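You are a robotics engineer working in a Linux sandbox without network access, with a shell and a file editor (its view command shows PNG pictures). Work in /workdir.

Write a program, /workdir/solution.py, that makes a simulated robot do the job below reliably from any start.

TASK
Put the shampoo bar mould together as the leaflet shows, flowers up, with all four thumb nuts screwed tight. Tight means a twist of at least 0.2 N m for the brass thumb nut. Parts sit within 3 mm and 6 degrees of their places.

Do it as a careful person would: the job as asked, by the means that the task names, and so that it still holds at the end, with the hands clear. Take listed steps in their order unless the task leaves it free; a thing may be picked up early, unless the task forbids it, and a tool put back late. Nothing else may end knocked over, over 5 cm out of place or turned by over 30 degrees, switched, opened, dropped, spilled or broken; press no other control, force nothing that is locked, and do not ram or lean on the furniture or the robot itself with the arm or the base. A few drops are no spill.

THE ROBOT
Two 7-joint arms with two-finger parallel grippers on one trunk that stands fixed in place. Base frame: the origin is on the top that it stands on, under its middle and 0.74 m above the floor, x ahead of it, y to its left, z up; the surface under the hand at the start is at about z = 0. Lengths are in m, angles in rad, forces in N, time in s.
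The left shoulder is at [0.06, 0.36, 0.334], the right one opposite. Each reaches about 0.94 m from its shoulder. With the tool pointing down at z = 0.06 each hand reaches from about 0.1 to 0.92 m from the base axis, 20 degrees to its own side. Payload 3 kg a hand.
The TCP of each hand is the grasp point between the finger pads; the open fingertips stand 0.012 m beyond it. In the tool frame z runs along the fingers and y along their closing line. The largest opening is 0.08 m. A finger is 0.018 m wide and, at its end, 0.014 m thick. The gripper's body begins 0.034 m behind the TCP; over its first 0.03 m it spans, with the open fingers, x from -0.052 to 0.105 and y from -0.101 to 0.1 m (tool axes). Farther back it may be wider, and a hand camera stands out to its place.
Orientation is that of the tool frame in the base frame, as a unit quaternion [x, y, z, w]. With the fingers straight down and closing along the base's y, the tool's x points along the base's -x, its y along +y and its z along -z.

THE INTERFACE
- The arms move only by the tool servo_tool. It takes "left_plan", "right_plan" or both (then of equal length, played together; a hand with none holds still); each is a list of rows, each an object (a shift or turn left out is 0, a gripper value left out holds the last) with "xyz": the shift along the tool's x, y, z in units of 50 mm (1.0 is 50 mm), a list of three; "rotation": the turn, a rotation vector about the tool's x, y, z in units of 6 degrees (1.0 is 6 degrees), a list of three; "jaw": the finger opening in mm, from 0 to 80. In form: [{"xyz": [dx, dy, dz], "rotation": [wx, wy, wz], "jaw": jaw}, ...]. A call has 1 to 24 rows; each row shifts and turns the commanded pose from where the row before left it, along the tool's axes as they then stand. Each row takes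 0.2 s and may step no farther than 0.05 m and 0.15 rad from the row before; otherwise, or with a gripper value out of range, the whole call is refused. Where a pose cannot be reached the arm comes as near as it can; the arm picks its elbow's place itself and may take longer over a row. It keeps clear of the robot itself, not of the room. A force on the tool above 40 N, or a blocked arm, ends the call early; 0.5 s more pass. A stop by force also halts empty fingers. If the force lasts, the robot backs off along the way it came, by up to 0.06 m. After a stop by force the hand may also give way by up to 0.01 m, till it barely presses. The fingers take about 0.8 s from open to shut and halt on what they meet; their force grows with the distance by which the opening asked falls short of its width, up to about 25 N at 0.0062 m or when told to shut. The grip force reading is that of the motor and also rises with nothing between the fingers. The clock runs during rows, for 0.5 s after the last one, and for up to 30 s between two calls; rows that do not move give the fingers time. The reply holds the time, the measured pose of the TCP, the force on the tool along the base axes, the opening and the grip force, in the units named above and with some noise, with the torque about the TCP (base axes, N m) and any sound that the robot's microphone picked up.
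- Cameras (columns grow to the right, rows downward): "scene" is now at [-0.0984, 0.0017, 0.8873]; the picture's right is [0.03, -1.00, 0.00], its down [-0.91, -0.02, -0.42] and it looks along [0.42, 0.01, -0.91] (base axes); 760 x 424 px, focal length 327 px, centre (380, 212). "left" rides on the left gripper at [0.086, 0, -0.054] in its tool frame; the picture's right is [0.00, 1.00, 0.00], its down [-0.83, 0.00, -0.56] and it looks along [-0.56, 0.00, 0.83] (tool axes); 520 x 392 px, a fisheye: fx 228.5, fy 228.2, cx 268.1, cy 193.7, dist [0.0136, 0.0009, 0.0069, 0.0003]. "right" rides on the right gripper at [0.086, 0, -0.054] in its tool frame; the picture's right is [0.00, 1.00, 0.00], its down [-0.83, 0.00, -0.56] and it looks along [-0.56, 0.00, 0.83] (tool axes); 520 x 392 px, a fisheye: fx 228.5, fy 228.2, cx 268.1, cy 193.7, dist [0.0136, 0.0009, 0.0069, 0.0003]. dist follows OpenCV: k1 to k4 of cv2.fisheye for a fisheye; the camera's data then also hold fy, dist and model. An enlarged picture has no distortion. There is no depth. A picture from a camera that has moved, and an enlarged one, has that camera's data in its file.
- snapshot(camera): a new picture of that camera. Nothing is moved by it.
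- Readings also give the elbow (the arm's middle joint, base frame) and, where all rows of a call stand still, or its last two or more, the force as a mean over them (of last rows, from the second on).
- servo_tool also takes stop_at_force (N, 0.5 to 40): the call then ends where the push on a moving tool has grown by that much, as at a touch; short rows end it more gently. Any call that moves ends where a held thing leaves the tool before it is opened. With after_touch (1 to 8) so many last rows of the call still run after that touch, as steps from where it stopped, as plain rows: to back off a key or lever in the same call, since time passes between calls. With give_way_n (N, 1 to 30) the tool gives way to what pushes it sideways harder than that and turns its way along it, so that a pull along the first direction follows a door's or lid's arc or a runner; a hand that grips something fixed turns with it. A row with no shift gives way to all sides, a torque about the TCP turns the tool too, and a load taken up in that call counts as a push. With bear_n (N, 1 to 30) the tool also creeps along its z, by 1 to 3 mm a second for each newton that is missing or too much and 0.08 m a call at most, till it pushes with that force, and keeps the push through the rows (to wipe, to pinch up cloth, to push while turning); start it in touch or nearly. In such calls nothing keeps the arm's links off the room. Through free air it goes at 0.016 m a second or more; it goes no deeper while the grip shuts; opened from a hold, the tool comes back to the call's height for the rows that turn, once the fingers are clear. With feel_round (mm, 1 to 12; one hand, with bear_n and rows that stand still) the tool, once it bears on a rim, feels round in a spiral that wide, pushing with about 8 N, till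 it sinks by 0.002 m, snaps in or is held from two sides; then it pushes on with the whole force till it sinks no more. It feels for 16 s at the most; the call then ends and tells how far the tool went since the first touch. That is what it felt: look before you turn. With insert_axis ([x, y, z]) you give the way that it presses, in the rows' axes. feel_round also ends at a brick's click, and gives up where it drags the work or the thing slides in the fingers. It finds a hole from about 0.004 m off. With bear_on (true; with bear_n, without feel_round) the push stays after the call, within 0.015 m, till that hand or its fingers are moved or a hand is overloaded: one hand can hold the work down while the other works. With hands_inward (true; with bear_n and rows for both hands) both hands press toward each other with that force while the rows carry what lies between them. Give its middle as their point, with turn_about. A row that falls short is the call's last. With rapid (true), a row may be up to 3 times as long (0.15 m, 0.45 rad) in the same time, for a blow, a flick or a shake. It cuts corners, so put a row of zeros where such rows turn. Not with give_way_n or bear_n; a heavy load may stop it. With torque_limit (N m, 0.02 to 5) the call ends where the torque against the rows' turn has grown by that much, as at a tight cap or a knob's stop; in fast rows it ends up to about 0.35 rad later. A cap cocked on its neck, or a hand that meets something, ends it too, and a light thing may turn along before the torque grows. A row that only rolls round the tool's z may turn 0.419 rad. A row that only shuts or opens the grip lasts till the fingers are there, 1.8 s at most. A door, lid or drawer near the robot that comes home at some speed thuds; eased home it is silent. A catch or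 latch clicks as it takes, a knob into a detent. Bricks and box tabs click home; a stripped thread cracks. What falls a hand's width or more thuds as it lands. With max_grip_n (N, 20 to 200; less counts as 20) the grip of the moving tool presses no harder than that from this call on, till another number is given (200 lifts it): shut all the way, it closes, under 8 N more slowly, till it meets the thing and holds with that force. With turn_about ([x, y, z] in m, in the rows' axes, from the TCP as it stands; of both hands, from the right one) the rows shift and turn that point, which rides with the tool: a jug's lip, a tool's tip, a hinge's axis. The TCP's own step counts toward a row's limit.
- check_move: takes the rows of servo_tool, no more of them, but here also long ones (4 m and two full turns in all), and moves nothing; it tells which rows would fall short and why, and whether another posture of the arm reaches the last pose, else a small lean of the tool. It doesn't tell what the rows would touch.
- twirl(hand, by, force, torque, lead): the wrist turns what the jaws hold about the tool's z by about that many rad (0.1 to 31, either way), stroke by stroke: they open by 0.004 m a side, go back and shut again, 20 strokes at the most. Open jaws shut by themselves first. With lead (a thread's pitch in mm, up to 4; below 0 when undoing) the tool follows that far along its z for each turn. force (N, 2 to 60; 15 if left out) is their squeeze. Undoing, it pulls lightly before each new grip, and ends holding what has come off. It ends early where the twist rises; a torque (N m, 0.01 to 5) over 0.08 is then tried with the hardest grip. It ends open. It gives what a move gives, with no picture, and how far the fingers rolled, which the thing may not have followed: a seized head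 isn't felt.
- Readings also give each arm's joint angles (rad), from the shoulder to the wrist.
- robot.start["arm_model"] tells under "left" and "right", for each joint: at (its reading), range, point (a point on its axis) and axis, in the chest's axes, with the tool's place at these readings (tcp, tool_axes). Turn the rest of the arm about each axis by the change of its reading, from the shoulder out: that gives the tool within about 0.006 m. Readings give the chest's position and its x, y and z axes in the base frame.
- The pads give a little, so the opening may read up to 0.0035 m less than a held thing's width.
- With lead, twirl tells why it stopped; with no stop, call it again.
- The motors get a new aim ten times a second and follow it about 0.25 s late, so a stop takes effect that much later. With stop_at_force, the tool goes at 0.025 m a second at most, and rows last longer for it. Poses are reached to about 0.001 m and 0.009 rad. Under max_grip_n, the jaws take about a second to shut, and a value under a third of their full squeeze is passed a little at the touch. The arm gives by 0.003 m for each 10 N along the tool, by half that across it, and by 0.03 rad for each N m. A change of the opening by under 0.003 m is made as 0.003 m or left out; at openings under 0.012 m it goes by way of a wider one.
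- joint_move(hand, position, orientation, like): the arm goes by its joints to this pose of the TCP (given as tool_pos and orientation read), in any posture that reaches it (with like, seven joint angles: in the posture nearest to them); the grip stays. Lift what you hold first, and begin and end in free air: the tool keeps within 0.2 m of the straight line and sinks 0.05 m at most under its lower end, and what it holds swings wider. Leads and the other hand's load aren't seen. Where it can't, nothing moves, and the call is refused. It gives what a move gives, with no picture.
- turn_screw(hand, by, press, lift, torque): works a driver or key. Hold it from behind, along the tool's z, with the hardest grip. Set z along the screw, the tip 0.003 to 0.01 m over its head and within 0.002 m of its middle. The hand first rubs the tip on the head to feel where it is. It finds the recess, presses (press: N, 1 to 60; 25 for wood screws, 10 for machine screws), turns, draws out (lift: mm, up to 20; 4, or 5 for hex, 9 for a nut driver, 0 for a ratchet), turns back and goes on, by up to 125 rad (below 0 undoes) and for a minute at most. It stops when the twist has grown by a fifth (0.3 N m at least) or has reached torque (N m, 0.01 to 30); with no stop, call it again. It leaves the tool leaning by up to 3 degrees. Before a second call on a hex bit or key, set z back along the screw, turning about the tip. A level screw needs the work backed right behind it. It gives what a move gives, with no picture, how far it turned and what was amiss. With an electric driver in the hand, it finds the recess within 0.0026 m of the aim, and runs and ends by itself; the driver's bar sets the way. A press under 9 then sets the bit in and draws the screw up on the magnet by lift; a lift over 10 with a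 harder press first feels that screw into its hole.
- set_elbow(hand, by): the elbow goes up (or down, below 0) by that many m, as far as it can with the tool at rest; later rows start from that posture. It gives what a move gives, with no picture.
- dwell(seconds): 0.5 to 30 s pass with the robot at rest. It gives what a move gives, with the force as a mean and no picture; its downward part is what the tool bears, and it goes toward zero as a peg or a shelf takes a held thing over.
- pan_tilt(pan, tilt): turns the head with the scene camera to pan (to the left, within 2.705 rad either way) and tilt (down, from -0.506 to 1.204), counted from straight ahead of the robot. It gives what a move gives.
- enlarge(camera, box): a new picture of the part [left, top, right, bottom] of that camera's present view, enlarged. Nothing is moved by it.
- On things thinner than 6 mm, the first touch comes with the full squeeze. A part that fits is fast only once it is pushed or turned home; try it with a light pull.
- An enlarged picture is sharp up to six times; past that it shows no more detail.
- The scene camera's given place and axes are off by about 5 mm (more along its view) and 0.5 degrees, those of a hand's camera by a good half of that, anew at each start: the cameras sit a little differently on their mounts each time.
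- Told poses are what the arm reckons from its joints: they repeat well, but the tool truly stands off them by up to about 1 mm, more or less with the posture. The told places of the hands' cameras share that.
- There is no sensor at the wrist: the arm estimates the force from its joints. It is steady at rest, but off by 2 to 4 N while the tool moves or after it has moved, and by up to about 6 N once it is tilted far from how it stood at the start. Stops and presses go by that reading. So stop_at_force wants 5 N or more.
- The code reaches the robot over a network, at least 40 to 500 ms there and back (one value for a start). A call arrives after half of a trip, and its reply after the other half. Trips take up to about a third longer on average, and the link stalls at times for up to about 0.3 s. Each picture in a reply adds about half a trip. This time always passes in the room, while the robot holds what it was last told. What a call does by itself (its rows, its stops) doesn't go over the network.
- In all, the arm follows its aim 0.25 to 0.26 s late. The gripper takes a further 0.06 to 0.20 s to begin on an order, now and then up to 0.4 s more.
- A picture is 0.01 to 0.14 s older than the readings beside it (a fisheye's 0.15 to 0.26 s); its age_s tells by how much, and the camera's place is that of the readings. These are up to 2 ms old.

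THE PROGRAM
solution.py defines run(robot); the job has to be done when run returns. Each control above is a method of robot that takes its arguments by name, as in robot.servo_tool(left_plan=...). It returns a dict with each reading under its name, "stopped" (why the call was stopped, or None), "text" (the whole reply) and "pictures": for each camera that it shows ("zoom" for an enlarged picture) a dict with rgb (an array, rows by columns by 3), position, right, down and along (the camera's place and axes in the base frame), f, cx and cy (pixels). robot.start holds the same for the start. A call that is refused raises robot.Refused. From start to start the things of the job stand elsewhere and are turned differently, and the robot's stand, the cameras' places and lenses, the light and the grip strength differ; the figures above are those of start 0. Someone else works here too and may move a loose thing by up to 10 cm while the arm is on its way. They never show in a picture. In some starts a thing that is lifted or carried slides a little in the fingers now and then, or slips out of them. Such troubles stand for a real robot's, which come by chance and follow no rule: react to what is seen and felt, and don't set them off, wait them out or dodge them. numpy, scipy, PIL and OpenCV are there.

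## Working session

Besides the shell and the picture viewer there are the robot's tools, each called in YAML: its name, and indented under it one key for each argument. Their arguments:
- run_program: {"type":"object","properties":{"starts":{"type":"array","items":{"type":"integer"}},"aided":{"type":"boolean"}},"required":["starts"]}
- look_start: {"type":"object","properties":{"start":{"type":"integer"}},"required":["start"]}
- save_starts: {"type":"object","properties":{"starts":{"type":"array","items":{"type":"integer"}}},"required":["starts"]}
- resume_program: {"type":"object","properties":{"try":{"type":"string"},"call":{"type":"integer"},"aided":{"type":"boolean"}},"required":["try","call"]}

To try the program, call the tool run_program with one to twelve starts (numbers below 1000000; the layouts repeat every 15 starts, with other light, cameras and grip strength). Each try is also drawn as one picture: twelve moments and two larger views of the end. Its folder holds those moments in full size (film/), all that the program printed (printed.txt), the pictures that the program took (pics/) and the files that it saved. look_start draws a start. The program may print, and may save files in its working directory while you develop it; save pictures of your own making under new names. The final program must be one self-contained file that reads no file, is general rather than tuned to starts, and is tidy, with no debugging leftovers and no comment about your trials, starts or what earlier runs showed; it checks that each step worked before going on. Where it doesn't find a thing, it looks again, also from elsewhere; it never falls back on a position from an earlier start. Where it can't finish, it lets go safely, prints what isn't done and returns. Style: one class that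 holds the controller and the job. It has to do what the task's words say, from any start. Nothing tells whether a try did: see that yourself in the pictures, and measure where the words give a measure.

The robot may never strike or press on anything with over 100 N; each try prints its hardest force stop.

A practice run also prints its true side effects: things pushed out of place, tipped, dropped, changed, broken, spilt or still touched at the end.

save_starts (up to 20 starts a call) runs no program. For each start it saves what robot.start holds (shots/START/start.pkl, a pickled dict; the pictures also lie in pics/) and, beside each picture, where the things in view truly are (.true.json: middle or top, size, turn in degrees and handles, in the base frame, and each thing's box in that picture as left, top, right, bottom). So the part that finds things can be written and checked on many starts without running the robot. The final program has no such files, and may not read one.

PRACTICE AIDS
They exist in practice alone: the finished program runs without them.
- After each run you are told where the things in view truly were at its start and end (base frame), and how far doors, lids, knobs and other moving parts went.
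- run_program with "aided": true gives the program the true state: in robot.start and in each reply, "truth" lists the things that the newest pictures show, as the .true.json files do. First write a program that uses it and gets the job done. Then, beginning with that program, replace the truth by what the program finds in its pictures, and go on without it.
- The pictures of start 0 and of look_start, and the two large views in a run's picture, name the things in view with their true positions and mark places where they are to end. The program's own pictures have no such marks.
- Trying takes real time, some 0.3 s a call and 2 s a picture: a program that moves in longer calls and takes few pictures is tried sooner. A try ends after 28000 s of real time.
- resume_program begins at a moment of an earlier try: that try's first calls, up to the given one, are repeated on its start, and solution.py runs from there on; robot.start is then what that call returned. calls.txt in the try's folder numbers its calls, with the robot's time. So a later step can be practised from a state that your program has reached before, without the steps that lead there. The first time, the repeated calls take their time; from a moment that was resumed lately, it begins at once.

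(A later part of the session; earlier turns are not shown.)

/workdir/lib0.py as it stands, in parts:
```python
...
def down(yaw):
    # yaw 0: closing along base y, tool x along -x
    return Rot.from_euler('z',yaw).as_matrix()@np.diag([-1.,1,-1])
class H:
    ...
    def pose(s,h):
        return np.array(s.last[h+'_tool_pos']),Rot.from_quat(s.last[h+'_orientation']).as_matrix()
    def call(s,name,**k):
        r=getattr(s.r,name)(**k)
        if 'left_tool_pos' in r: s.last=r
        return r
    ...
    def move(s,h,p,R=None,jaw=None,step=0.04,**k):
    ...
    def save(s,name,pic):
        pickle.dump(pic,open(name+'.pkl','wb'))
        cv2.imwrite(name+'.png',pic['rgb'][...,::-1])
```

```bash
cd /workdir; ls -R runs/003_start0 | head -70; cat runs/003_start0/calls.txt; head -50 runs/003_start0/printed.txt; cd runs/003_start0; python3 -c "
from PIL import Image
ims=[Image.open(f'z{i}.png') for i in range(4)]
M=Image.new('RGB',(1520,848))
for i,im in enumerate(ims): M.paste(im,((i%2)*760,(i//2)*424))
M.save('/workdir/tmp/m.png')
ims=[Image.open(f'z{i}.png') for i in range(4,7)]+[Image.open('zl.png')]
M=Image.new('RGB',(1520,948))
for i,im in enumerate(ims): M.paste(im,((i%2)*760,(i//2)*424))
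M.save('/workdir/tmp/m2.png')
"
```

```text
runs/003_start0:
calls.txt
film
film.png
pics
printed.txt
solution.py
z0.pkl
z0.png
z1.pkl
z1.png
z2.pkl
z2.png
z3.pkl
z3.png
z4.pkl
z4.png
z5.pkl
z5.png
z6.pkl
z6.png
zl.pkl
zl.png

runs/003_start0/film:
00_0s.png
01_0s.png
02_4s.png
03_4s.png
04_4s.png
05_4s.png
06_10s.png
07_10s.png
08_10s.png
09_10s.png
10_11s.png
11_11s.png

runs/003_start0/pics:
000_left.json
000_left.png
000_right.json
000_right.png
000_scene.json
000_scene.png
002_scene.json
002_scene.png
003_zoom.json
003_zoom.png
004_zoom.json
004_zoom.png
005_zoom.json
005_zoom.png
006_zoom.json
006_zoom.png
007_zoom.json
007_zoom.png
008_zoom.json
008_zoom.png
009_zoom.json
009_zoom.png
012_left.json
012_left.png
013_zoom.json
013_zoom.png
1 3.2 s servo_tool
2 3.5 s snapshot
3 3.9 s enlarge
4 4.3 s enlarge
5 4.7 s enlarge
6 5.1 s enlarge
7 5.5 s enlarge
8 6.0 s enlarge
9 6.6 s enlarge
10 10.3 s servo_tool
11 10.5 s snapshot
12 10.9 s enlarge
time: 3.2
left_tool_pos: [0.4509, 0.4492, 0.3594]
left_orientation: [0.0, 1.0, 0.0, 0.0]
left_contact_force: [0.2, -1.0, -0.3]
left_wrist_torque: [0.05, -0.06, 0.1]
left_grip_width: 0.0801
left_grip_force: 0.0
left_joint angles: [-0.03, -0.48, -0.175, 2.475, -0.089, 1.141, -0.148]
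left_elbow: [-0.0141, 0.3719, 0.652]
right_tool_pos: [0.5001, -0.2513, 0.2693]
right_orientation: [0.0, 1.0, 0.0, 0.0]
right_contact_force: [-0.6, -0.6, 0.4]
right_wrist_torque: [0.03, -0.06, 0.03]
right_grip_width: 0.0801
right_grip_force: 0.1
right_joint angles: [0.152, -0.201, 0.089, 2.468, 0.023, 0.873, 0.225]
right_elbow: [0.0759, -0.3501, 0.6601]
left joints allow a turn about the tool's z of: [4.363, -3.316]
chest position: [0.0001, 0.0001, 0.3342]
chest axes: [[1.0, 0.0, 0.0], [0.0, 1.0, 0.0], [0.0, 0.0, 1.0]]
head pan, tilt: [0.028, 1.141]
dict_keys(['stopped', 'text', 'time', 'left_tool_pos', 'left_orientation', 'left_contact_force', 'left_wrist_torque', 'left_grip_width', 'left_grip_force', 'left_joint angles', 'left_elbow', 'right_tool_pos', 'right_orientation', 'right_contact_force', 'right_wrist_torque', 'right_grip_width', 'right_grip_force', 'right_joint angles', 'right_elbow', "left joints allow a turn about the tool's z of", 'chest position', 'chest axes', 'head pan, tilt', 'truth', 'pictures']) dict_keys([])
taken dict_keys(['stopped', 'text', 'taken', 'truth', 'pictures'])
6.52 times; it has an f, cx and cy of its own
{'position': array([-0.0984,  0.0017,  0.8873]), 'right': array([ 0.0274, -0.9996,  0.    ]), 'down': array([-0.9092, -0.0249, -0.4156]), 'along': array([ 0.4154,  0.0114, -0.9096]), 'f': 2130.5, 'cx': 836.6, 'cy': 1154.6, 'age_s': 0.045, 'rgb': (424, 760, 3)}
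6.52 times; it has an f, cx and cy of its own
{'position': array([-0.0984,  0.0017,  0.8873]), 'right': array([ 0.0274, -0.9996,  0.    ]), 'down': array([-0.9092, -0.0249, -0.4156]), 'along': array([ 0.4154,  0.0114, -0.9096]), 'f': 2130.5, 'cx': 347.4, 'cy': 1154.6, 'age_s': 0.043, 'rgb': (424, 760, 3)}
6.52 times; it has an f, cx and cy of its own
{'position': array([-0.0984,  0.0017,  0.8873]), 'right': array([ 0.0274, -0.9996,  0.    ]), 'down': array([-0.9092, -0.0249, -0.4156]), 'along': array([ 0.4154,  0.0114, -0.9096]), 'f': 2130.5, 'cx': 804.0, 'cy': 828.4, 'age_s': 0.028, 'rgb': (424, 760, 3)}
6.52 times; it has an f, cx and cy of its own
{'position': array([-0.0984,  0.0017,  0.8873]), 'right': array([ 0.0274, -0.9996,  0.    ]), 'down': array([-0.9092, -0.0249, -0.4156]), 'along': array([ 0.4154,  0.0114, -0.9096]), 'f': 2130.5, 'cx': 347.4, 'cy': 828.4, 'age_s': 0.047, 'rgb': (424, 760, 3)}
4.04 times; it has an f, cx and cy of its own
{'position': array([-0.0984,  0.0017,  0.8873]), 'right': array([ 0.0274, -0.9996,  0.    ]), 'down': array([-0.9092, -0.0249, -0.4156]), 'along': array([ 0.4154,  0.0114, -0.9096]), 'f': 1318.9, 'cx': 501.1, 'cy': 250.4, 'age_s': 0.035, 'rgb': (424, 760, 3)}
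4.24 times; it has an f, cx and cy of its own
{'position': array([-0.0984,  0.0017,  0.8873]), 'right': array([ 0.0274, -0.9996,  0.    ]), 'down': array([-0.9092, -0.0249, -0.4156]), 'along': array([ 0.4154,  0.0114, -0.9096]), 'f': 1384.8, 'cx': 920.6, 'cy': 347.7, 'age_s': 0.026, 'rgb': (424, 760, 3)}
4.99 times; it has an f, cx and cy of its own
{'position': array([-0.0984,  0.0017,  0.8873]), 'right': array([ 0.0274, -0.9996,  0.    ]), 'down': array([-0.9092, -0.0249, -0.4156]), 'along': array([ 0.4154,  0.0114, -0.9096]), 'f': 1629.2, 'cx': 105.6, 'cy': 359.2, 'age_s': 0.047, 'rgb': (424, 760, 3)}
{'position': array([0.4329, 0.1014, 0.3552]), 'right': array([ 9.e-04,  1.e+00, -5.e-04]), 'down': array([ 8.269e-01, -5.000e-04,  5.623e-01]), 'along': array([ 5.623e-01, -8.000e-04, -8.269e-01]), 'f': 348.2, 'cx': 280.6, 'cy': 359.9, 'age_s': 0.16, 'rgb': (520, 520, 3)}
1.52 times; it has an f, cx and cy of its own
```

View /workdir/tmp/m.png

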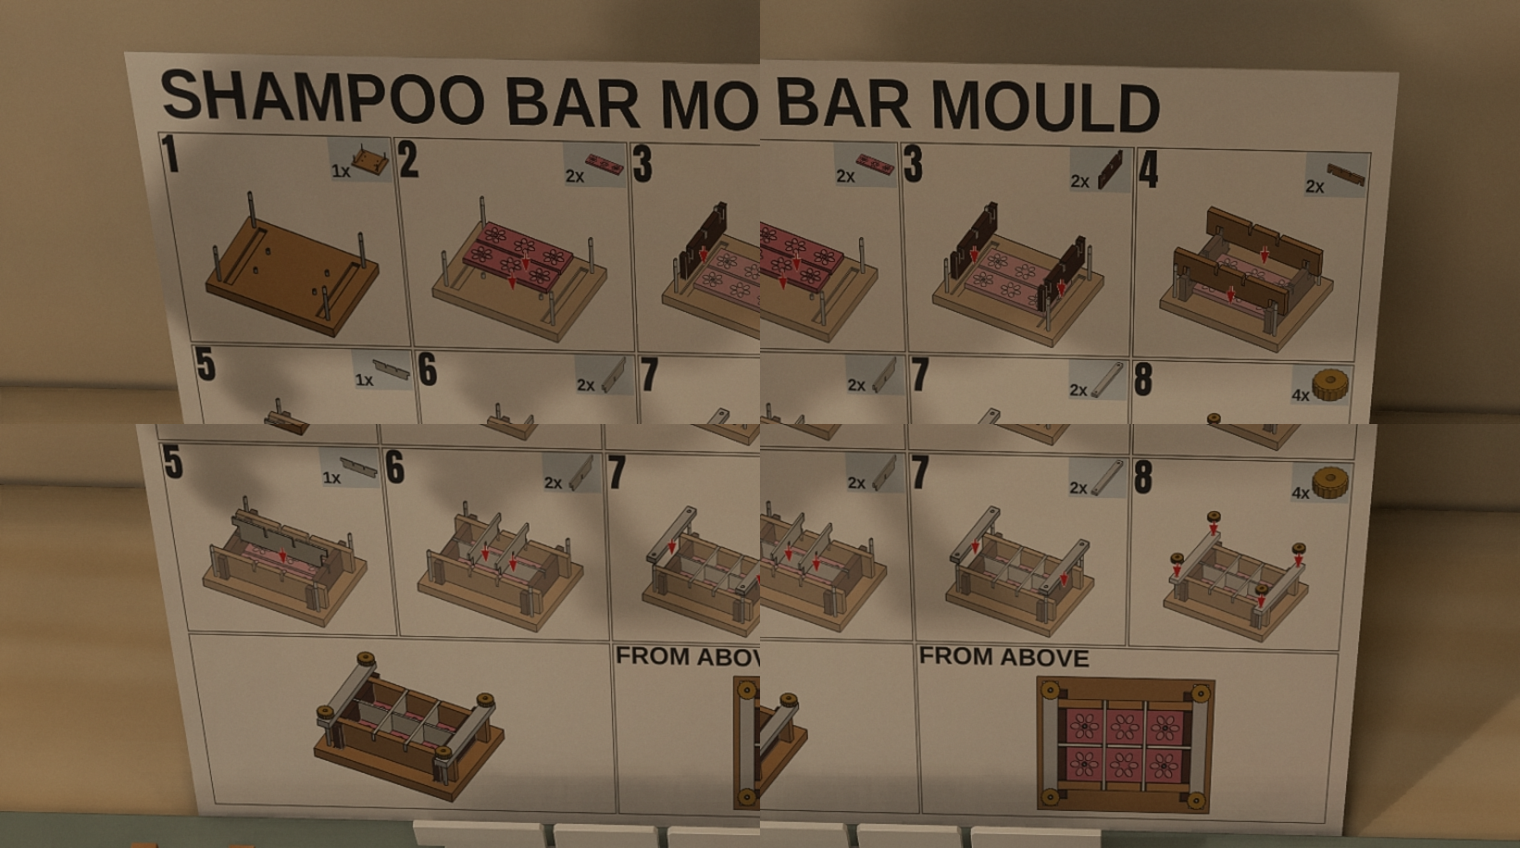

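View /workdir/tmp/m2.png

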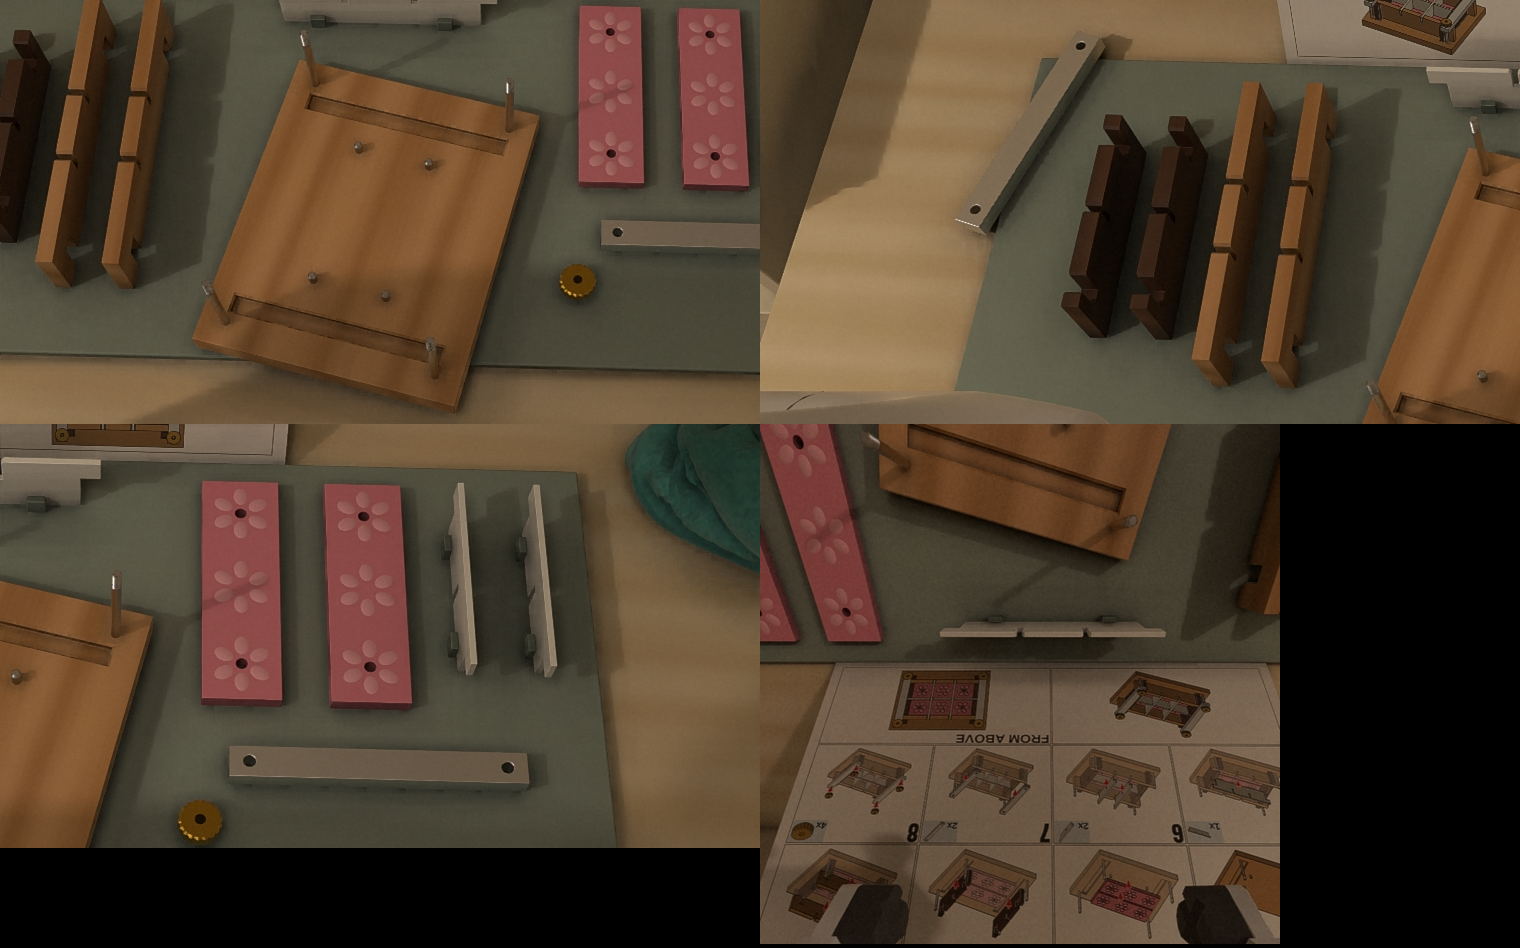

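```bash
cd /workdir; cat >> lib0.py <<'EOF'
    def cam(s,h):
        p,R=s.pose(h)
        C=np.array([[0,1,0],[-0.827,0,-0.5622],[-0.5622,0,0.827]]).T
        return p+R@np.array([0.086,0,-0.054]),R@C
    def fish(s,h,P):
        c,Rc=s.cam(h); q=(np.atleast_2d(P)-c)@Rc
        r=np.hypot(q[:,0],q[:,1]); th=np.arctan2(r,q[:,2])
        td=th*(1+0.0136*th**2+0.0009*th**4+0.0069*th**6+0.0003*th**8)
        return np.c_[268.1+228.5*td*q[:,0]/r,193.7+228.2*td*q[:,1]/r]
    def zoom(s,h,P,half,name):
        u=s.fish(h,np.array(P,float)+1e-6)[0]
        b=[int(max(0,u[0]-half)),int(max(0,u[1]-half)),int(min(520,u[0]+half)),int(min(392,u[1]+half))]
        r=s.r.enlarge(camera=h,box=b); z=r['pictures']['zoom']; z['tool']=s.pose(h); z['box']=b; z['hand']=h; z['truth']=r.get('truth')
        s.save(name,z); return z
    def view(s,h,P,yaw,pitch,dist):
        # camera looks at P; pitch: extra tilt about tool y
        R=down(yaw)@Rot.from_euler('y',-pitch).as_matrix()
        c=np.array(P)-dist*(R@np.array([-0.5622,0,0.827]))
        p=c-R@np.array([0.086,0,-0.054])
        print('view',p)
        r=s.move(h,p,R)
        s.call('dwell',seconds=0.5)
        print(s.pose(h)[0]-p)
EOF
cat lib0.py > solution.py; cat >> solution.py <<'EOF'
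def run(robot):
    h=H(robot)
    D=np.radians
    h.move('left',[0.40,0.15,0.33],down(0))
    h.move('right',[0.42,-0.3,0.33],down(0))
    h.view('left',[0.58,0.1,0.1],0,D(15),0.28)
    k=0
    for P in [[0.62,0.22,0.19],[0.62,0.13,0.19],[0.62,0.04,0.19],[0.62,-0.04,0.19],[0.58,0.22,0.11],[0.58,0.13,0.11],[0.58,0.04,0.11],[0.58,-0.04,0.11],[0.55,0.18,0.03],[0.55,0.02,0.03]]:
        h.zoom('left',P,45,f'leaf{k}');k+=1
    h.view('left',[0.493,0.11,0.03],0,D(20),0.26)
    h.zoom('left',[0.493,0.11,0.03],90,'ld0');h.zoom('left',[0.493,0.06,0.03],45,'ld1');h.zoom('left',[0.493,0.16,0.03],45,'ld2')
    h.move('left',[0.35,0.15,0.25],down(0))
    h.view('left',[0.368,0.28,0.03],D(90),D(20),0.26)
    h.zoom('left',[0.368,0.28,0.03],110,'lw0');h.zoom('left',[0.30,0.28,0.03],45,'lw1');h.zoom('left',[0.436,0.28,0.03],45,'lw2');h.zoom('left',[0.368,0.28,0.03],45,'lw3')
    h.move('left',[0.35,0.35,0.25],down(0))
    h.view('left',[0.368,0.418,0.03],D(-90),D(20),0.24)
    h.zoom('left',[0.368,0.418,0.03],90,'sw0');h.zoom('left',[0.32,0.418,0.03],45,'sw1');h.zoom('left',[0.416,0.418,0.03],45,'sw2')
    h.move('left',[0.35,0.35,0.25],down(0))
    h.view('right',[0.428,-0.252,0.03],D(90),D(20),0.24)
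    h.zoom('right',[0.428,-0.252,0.03],70,'sd0');h.zoom('right',[0.39,-0.252,0.03],40,'sd1');h.zoom('right',[0.466,-0.252,0.03],40,'sd2')
    h.move('right',[0.35,-0.3,0.25],down(0))
EOF
```

```text
(no output)
```

run_program:
  starts: [12]
  aided: true

```text
start 12: the program ran to its end; ended at 42 s after 39 calls; force stops 0; side effects: none; picture: runs/004_start12/film.png
truly, at the start (base frame, m): mould base middle [0.333, 0.11, 0.053], turned -90.0 degrees; flower plate middle [0.428, -0.07, 0.013], turned 0.0 degrees; short wall middle [0.368, 0.372, 0.034], turned 0.0 degrees; long wall middle [0.368, 0.28, 0.031], turned 0.0 degrees; short divider middle [0.428, -0.205, 0.026], turned 0.0 degrees; clamp bar middle [0.368, 0.468, 0.014], turned 0.0 degrees; flower plate middle [0.428, -0.148, 0.013], turned 0.0 degrees; short wall middle [0.368, 0.418, 0.034], turned 0.0 degrees; long wall middle [0.368, 0.326, 0.031], turned 0.0 degrees; short divider middle [0.428, -0.252, 0.026], turned 0.0 degrees; clamp bar middle [0.308, -0.15, 0.014], turned -90.0 degrees; long divider middle [0.493, 0.11, 0.031], turned -90.0 degrees; brass thumb nut middle [0.163, 0.019, 0.007], turned 158.0 degrees; brass thumb nut middle [0.245, -0.097, 0.015], turned -44.0 degrees; brass thumb nut middle [0.199, -0.254, 0.009], turned -53.0 degrees; brass thumb nut middle [0.273, -0.32, 0.007], turned -60.0 degrees
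truly, at the end (base frame, m): mould base middle [0.333, 0.11, 0.053], turned -90.0 degrees; flower plate middle [0.428, -0.07, 0.013], turned 0.0 degrees; short wall middle [0.368, 0.372, 0.034], turned 0.0 degrees; long wall middle [0.368, 0.28, 0.031], turned 0.0 degrees; short divider middle [0.428, -0.205, 0.026], turned 0.0 degrees; clamp bar middle [0.368, 0.468, 0.014], turned 0.0 degrees; flower plate middle [0.428, -0.148, 0.013], turned 0.0 degrees; short wall middle [0.368, 0.418, 0.034], turned 0.0 degrees; long wall middle [0.368, 0.326, 0.031], turned 0.0 degrees; short divider middle [0.428, -0.252, 0.026], turned 0.0 degrees; clamp bar middle [0.308, -0.15, 0.014], turned -90.0 degrees; long divider middle [0.493, 0.11, 0.031], turned -90.0 degrees; brass thumb nut middle [0.163, 0.019, 0.007], turned 158.0 degrees; brass thumb nut middle [0.245, -0.097, 0.015], turned -44.0 degrees; brass thumb nut middle [0.199, -0.254, 0.009], turned -53.0 degrees; brass thumb nut middle [0.273, -0.32, 0.007], turned -60.0 degrees
view [0.46506153 0.1        0.25302597]
[-7.61531541e-04  1.00000000e-04  5.74031209e-04]
view [0.38138473 0.11       0.16072927]
[ 0.00031527 -0.0004      0.00017073]
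view [0.368      0.16838473 0.16072927]
[-1.00000000e-04  1.01526786e-03 -2.92697348e-05]
view [0.368      0.51339235 0.14903243]
[-0.0002      0.00050765  0.00086757]
view [ 0.428      -0.34739235  0.14903243]
[-0.0011     -0.00010765  0.00016757]
```

```bash
cd /workdir; cat > mont.py <<'EOF'
import sys,cv2,numpy as np
# usage: mont.py cols gain files...
cols=int(sys.argv[1]); g=float(sys.argv[2]); ims=[cv2.imread(f) for f in sys.argv[3:]]
H=max(i.shape[0] for i in ims);W=max(i.shape[1] for i in ims)
M=np.zeros((H*((len(ims)+cols-1)//cols),W*cols,3),np.uint8)
for k,i in enumerate(ims):
    i=(255*(i/255.)**(1/g)).astype(np.uint8)
    cv2.putText(i,sys.argv[3+k].split('/')[-1][:-4],(3,14),0,0.5,(0,255,255),1)
    M[k//cols*H:k//cols*H+i.shape[0],k%cols*W:k%cols*W+i.shape[1]]=i
cv2.imwrite('/workdir/tmp/m.png',M)
EOF
cd runs/004_start12; python3 ../../mont.py 4 1.5 leaf{3,2,1,0,7,6,5,4,9,8}.png; python3 -c "
import cv2
a=cv2.imread('/workdir/tmp/m.png');cv2.imwrite('/workdir/tmp/m2.png',a[::-1,::-1])"; python3 ../../mont.py 4 1.5 lw?.png ld?.png sw?.png sd?.png
```

```text
(no output)
```

View /workdir/tmp/m2.png

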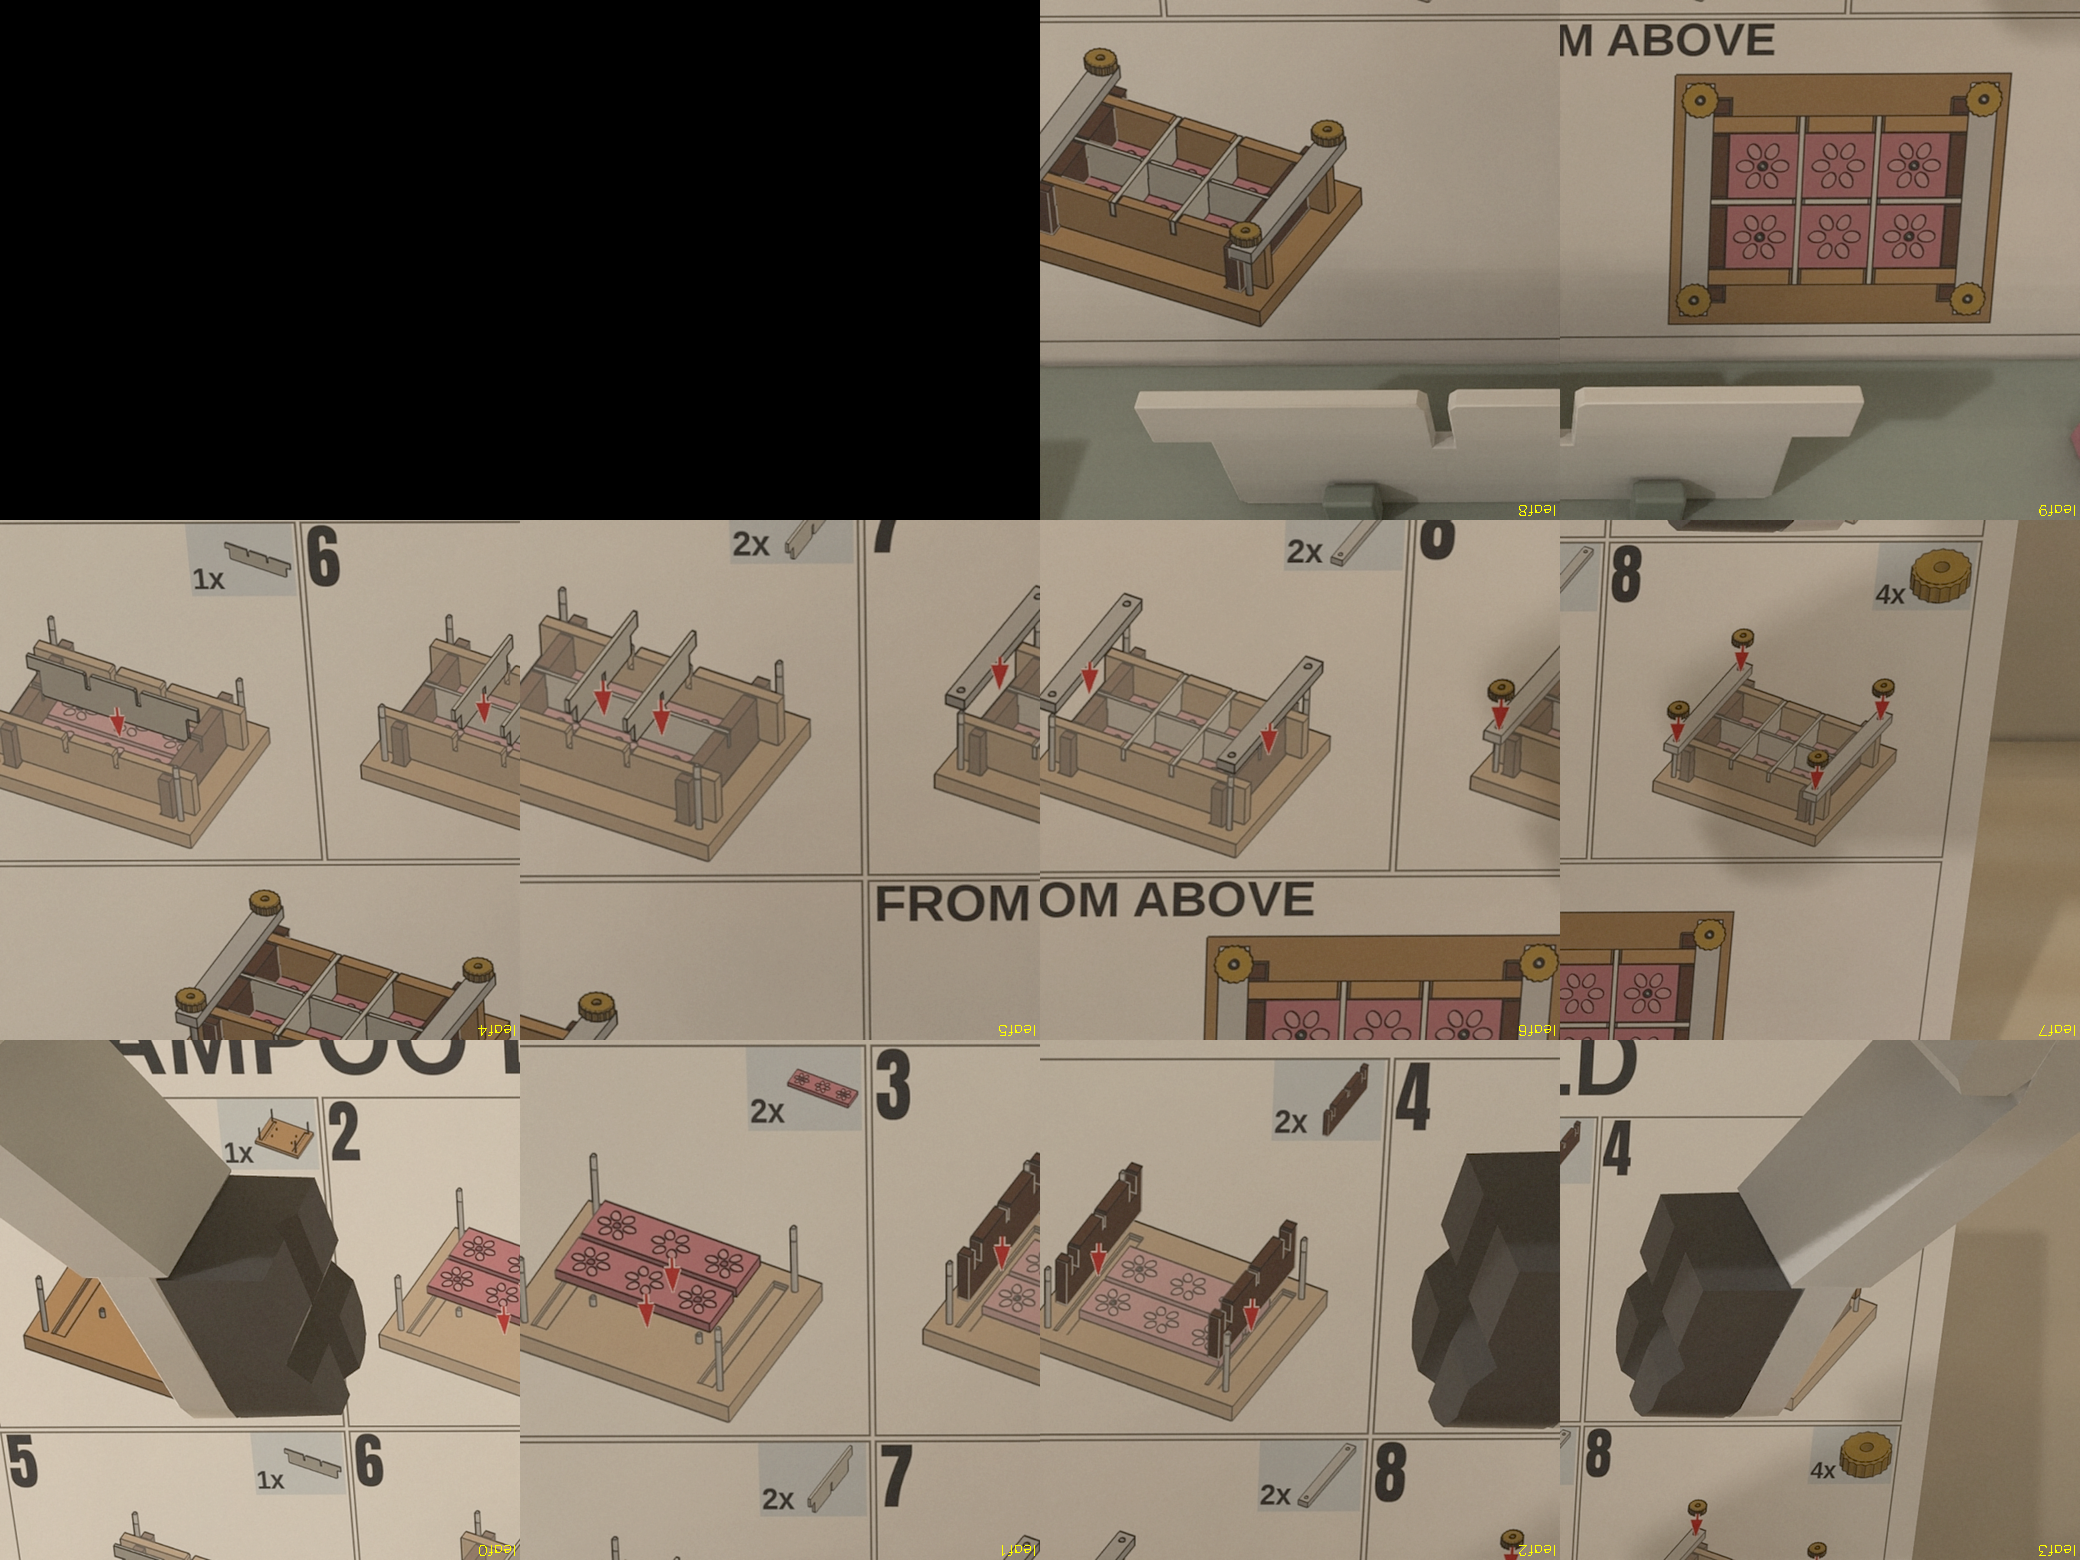

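View /workdir/tmp/m.png

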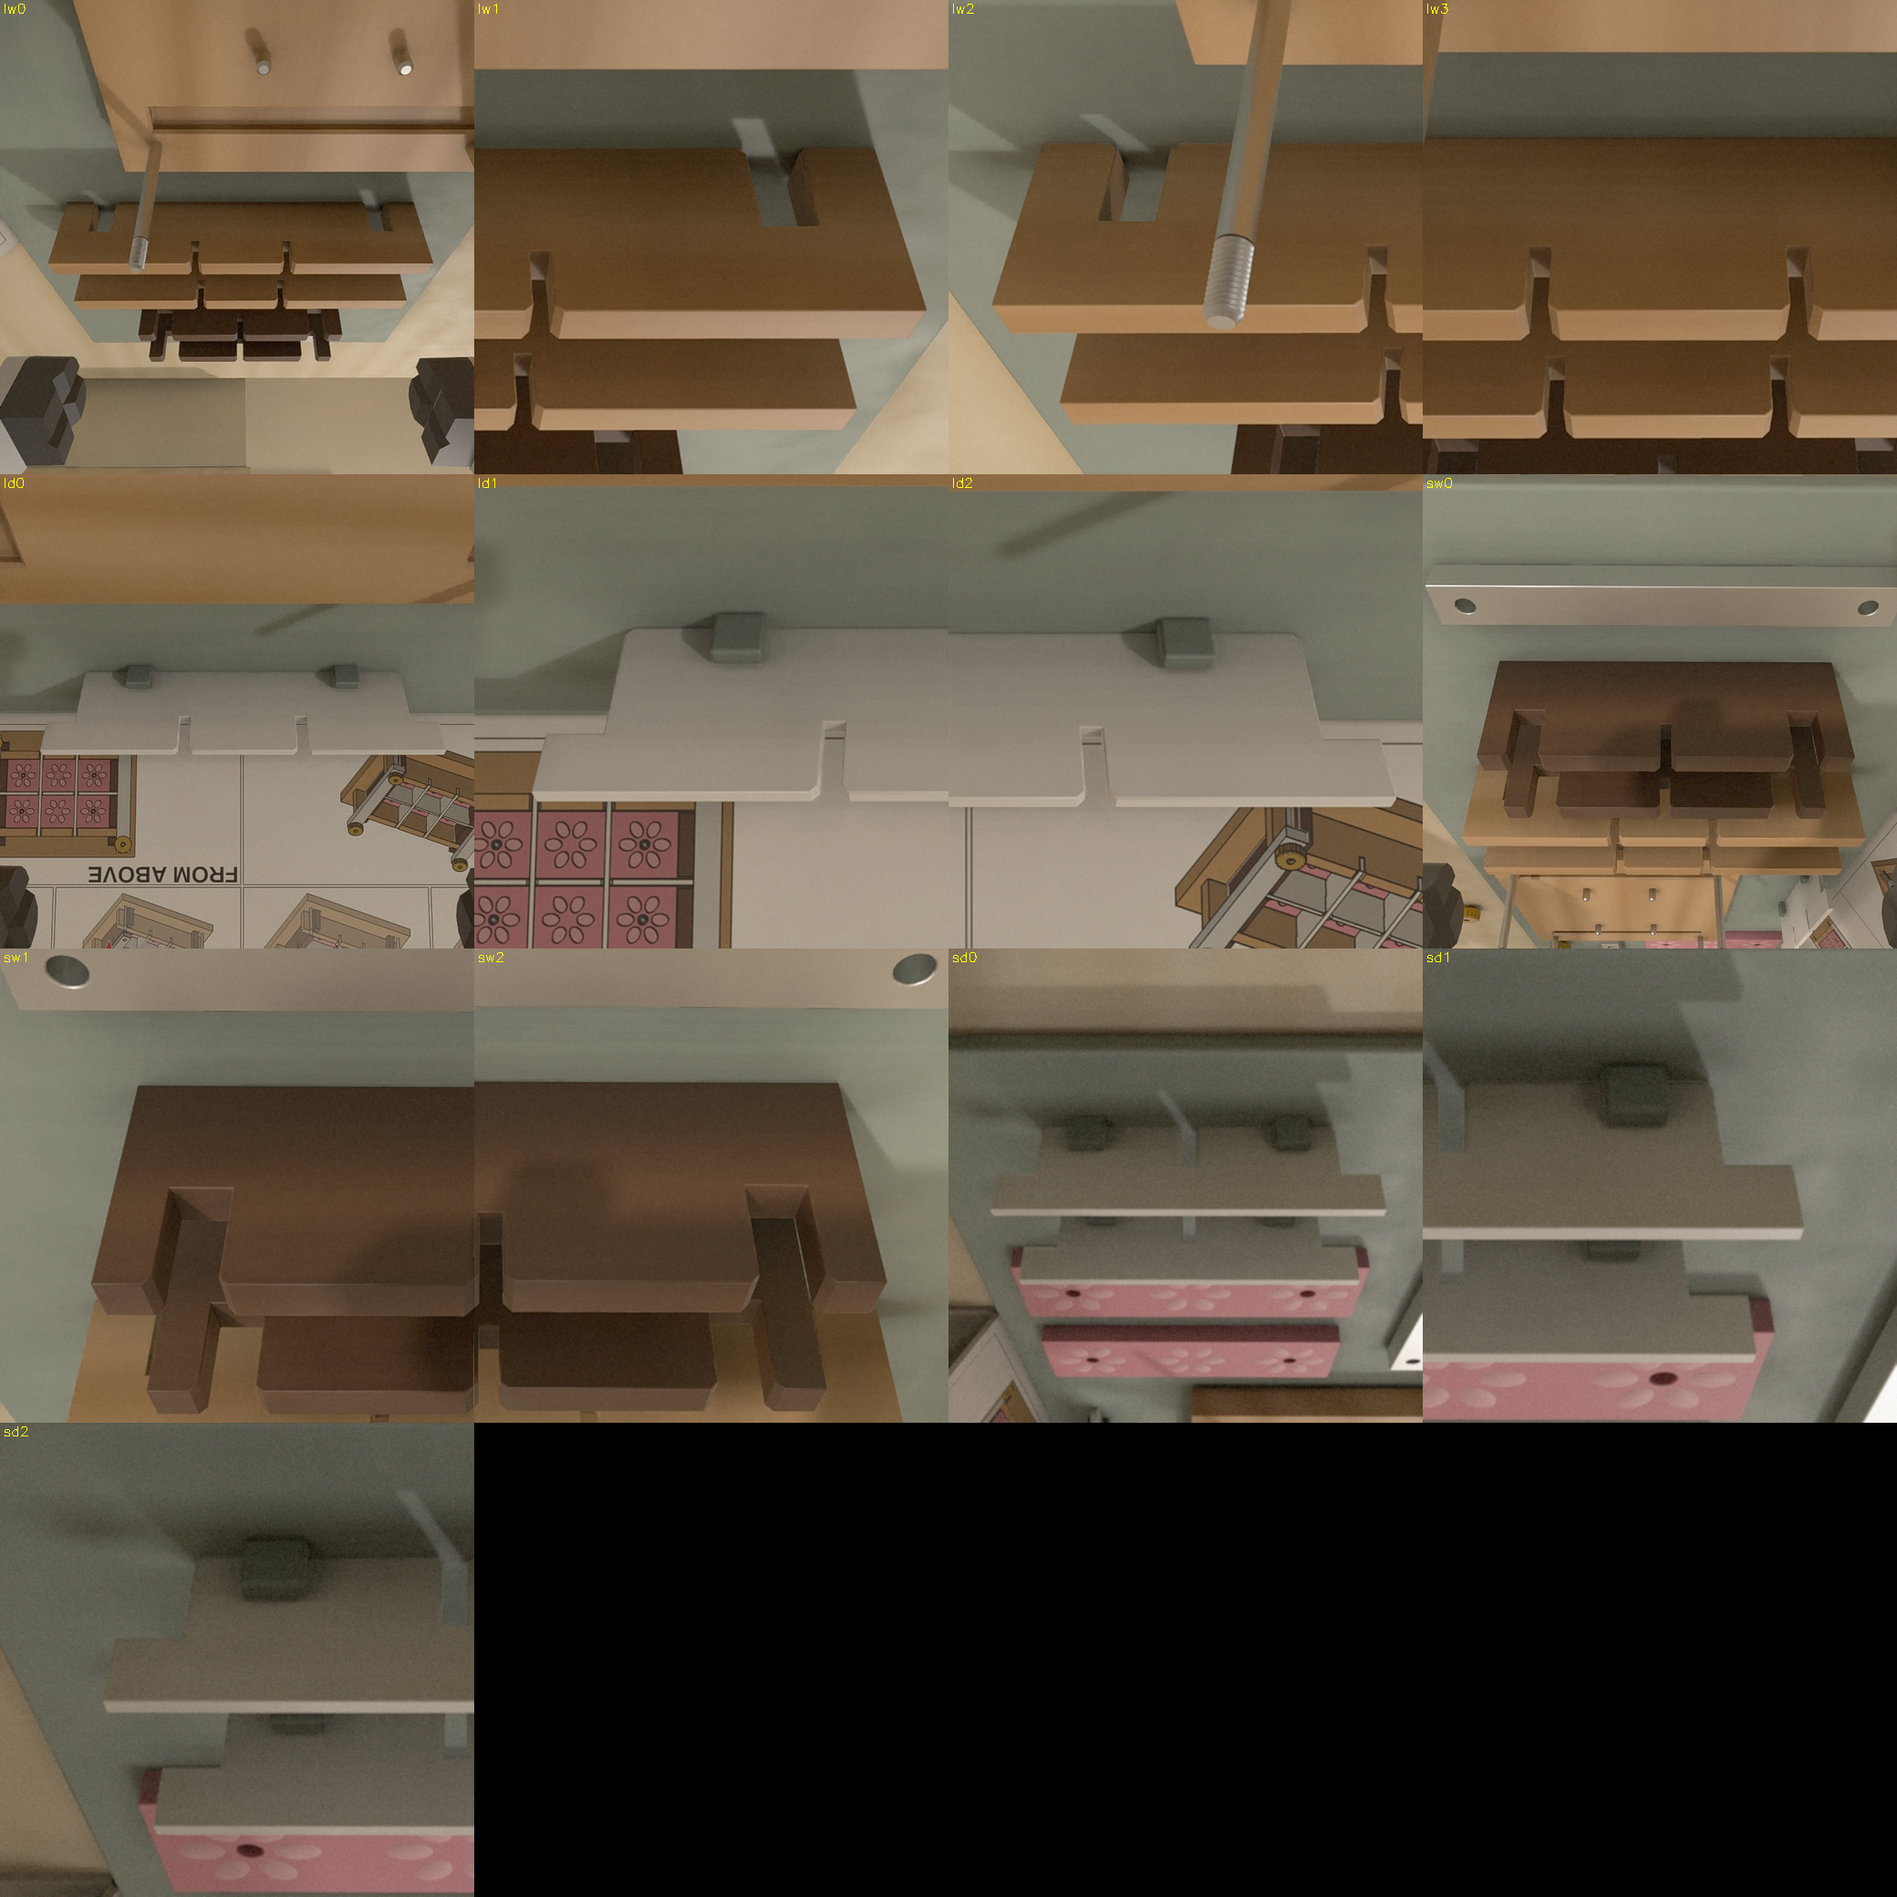

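```bash
cd /workdir; cat > rect.py <<'EOF'
import pickle,numpy as np,cv2
def proj(z,P):
    Rc=np.array([z['right'],z['down'],z['along']]).T
    q=(P-z['position'])@Rc
    if z.get('model')=='fisheye':
        r=np.hypot(q[...,0],q[...,1]); th=np.arctan2(r,q[...,2]);d=z['dist']
        td=th*(1+d[0]*th**2+d[1]*th**4+d[2]*th**6+d[3]*th**8)
        return np.stack([z['cx']+z['f']*td*q[...,0]/r,z['cy']+z['fy']*td*q[...,1]/r],-1)
    return np.stack([z['cx']+z['f']*q[...,0]/q[...,2],z['cy']+z['f']*q[...,1]/q[...,2]],-1)
def rect(files,o,ex,ey,xr,yr,res,g=1.6,grid=10):
    xs=np.arange(xr[0],xr[1],res);ys=np.arange(yr[1],yr[0],-res)
    P=np.array(o)+xs[None,:,None]*np.array(ex)/1000+ys[:,None,None]*np.array(ey)/1000
    out=np.zeros(P.shape,np.uint8)
    for f in files:
        z=pickle.load(open(f,'rb')) if isinstance(f,str) else f
        u=proj(z,P).astype(np.float32)-0.5
        im=cv2.remap(z['rgb'],u[...,0],u[...,1],cv2.INTER_LINEAR)
        m=(u[...,0]>0)&(u[...,1]>0)&(u[...,0]<z['rgb'].shape[1]-1)&(u[...,1]<z['rgb'].shape[0]-1)
        out[m]=im[m]
    out=(255*(out/255.)**(1/g)).astype(np.uint8)[...,::-1].copy()
    for x in np.arange(np.ceil(xr[0]/grid)*grid,xr[1],grid):
        c=int(round((x-xr[0])/res)); cv2.putText(out,str(int(x)),(c-8,10),0,0.35,(0,255,255),1)
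        for y in np.arange(np.ceil(yr[0]/grid)*grid,yr[1],grid):
            r=int(round((yr[1]-y)/res)); cv2.drawMarker(out,(c,r),(255,255,0),cv2.MARKER_CROSS,5,1)
    for y in np.arange(np.ceil(yr[0]/grid)*grid,yr[1],grid):
        cv2.putText(out,str(int(y)),(0,int((yr[1]-y)/res)+3),0,0.35,(0,255,255),1)
    return out
def stack(ims):
    W=max(i.shape[1] for i in ims)
    return np.vstack([np.pad(i,((0,4),(0,W-i.shape[1]),(0,0))) for i in ims])
EOF
python3 -c "
from rect import *
d='runs/004_start12/'
F=lambda *n:[d+x+'.pkl' for x in n]
a=rect(F('lw0','lw1','lw2','lw3'),[0.368,0.274,0.008],[1,0,0],[0,0,1],(-120,120),(-5,55),0.15)
b=rect(F('sw0','sw1','sw2'),[0.368,0.424,0.008],[1,0,0],[0,0,1],(-120,120),(-5,58),0.15,2.2)
c=rect(F('ld0','ld1','ld2'),[0.491,0.11,0.008],[0,1,0],[0,0,1],(-120,120),(-5,52),0.15,1.2)
e=rect(F('sd0','sd1','sd2'),[0.428,-0.254,0.008],[1,0,0],[0,0,1],(-120,120),(-5,45),0.15)
cv2.imwrite('tmp/m.png',stack([a,b,c,e]))
"
```

```text
(no output)
```

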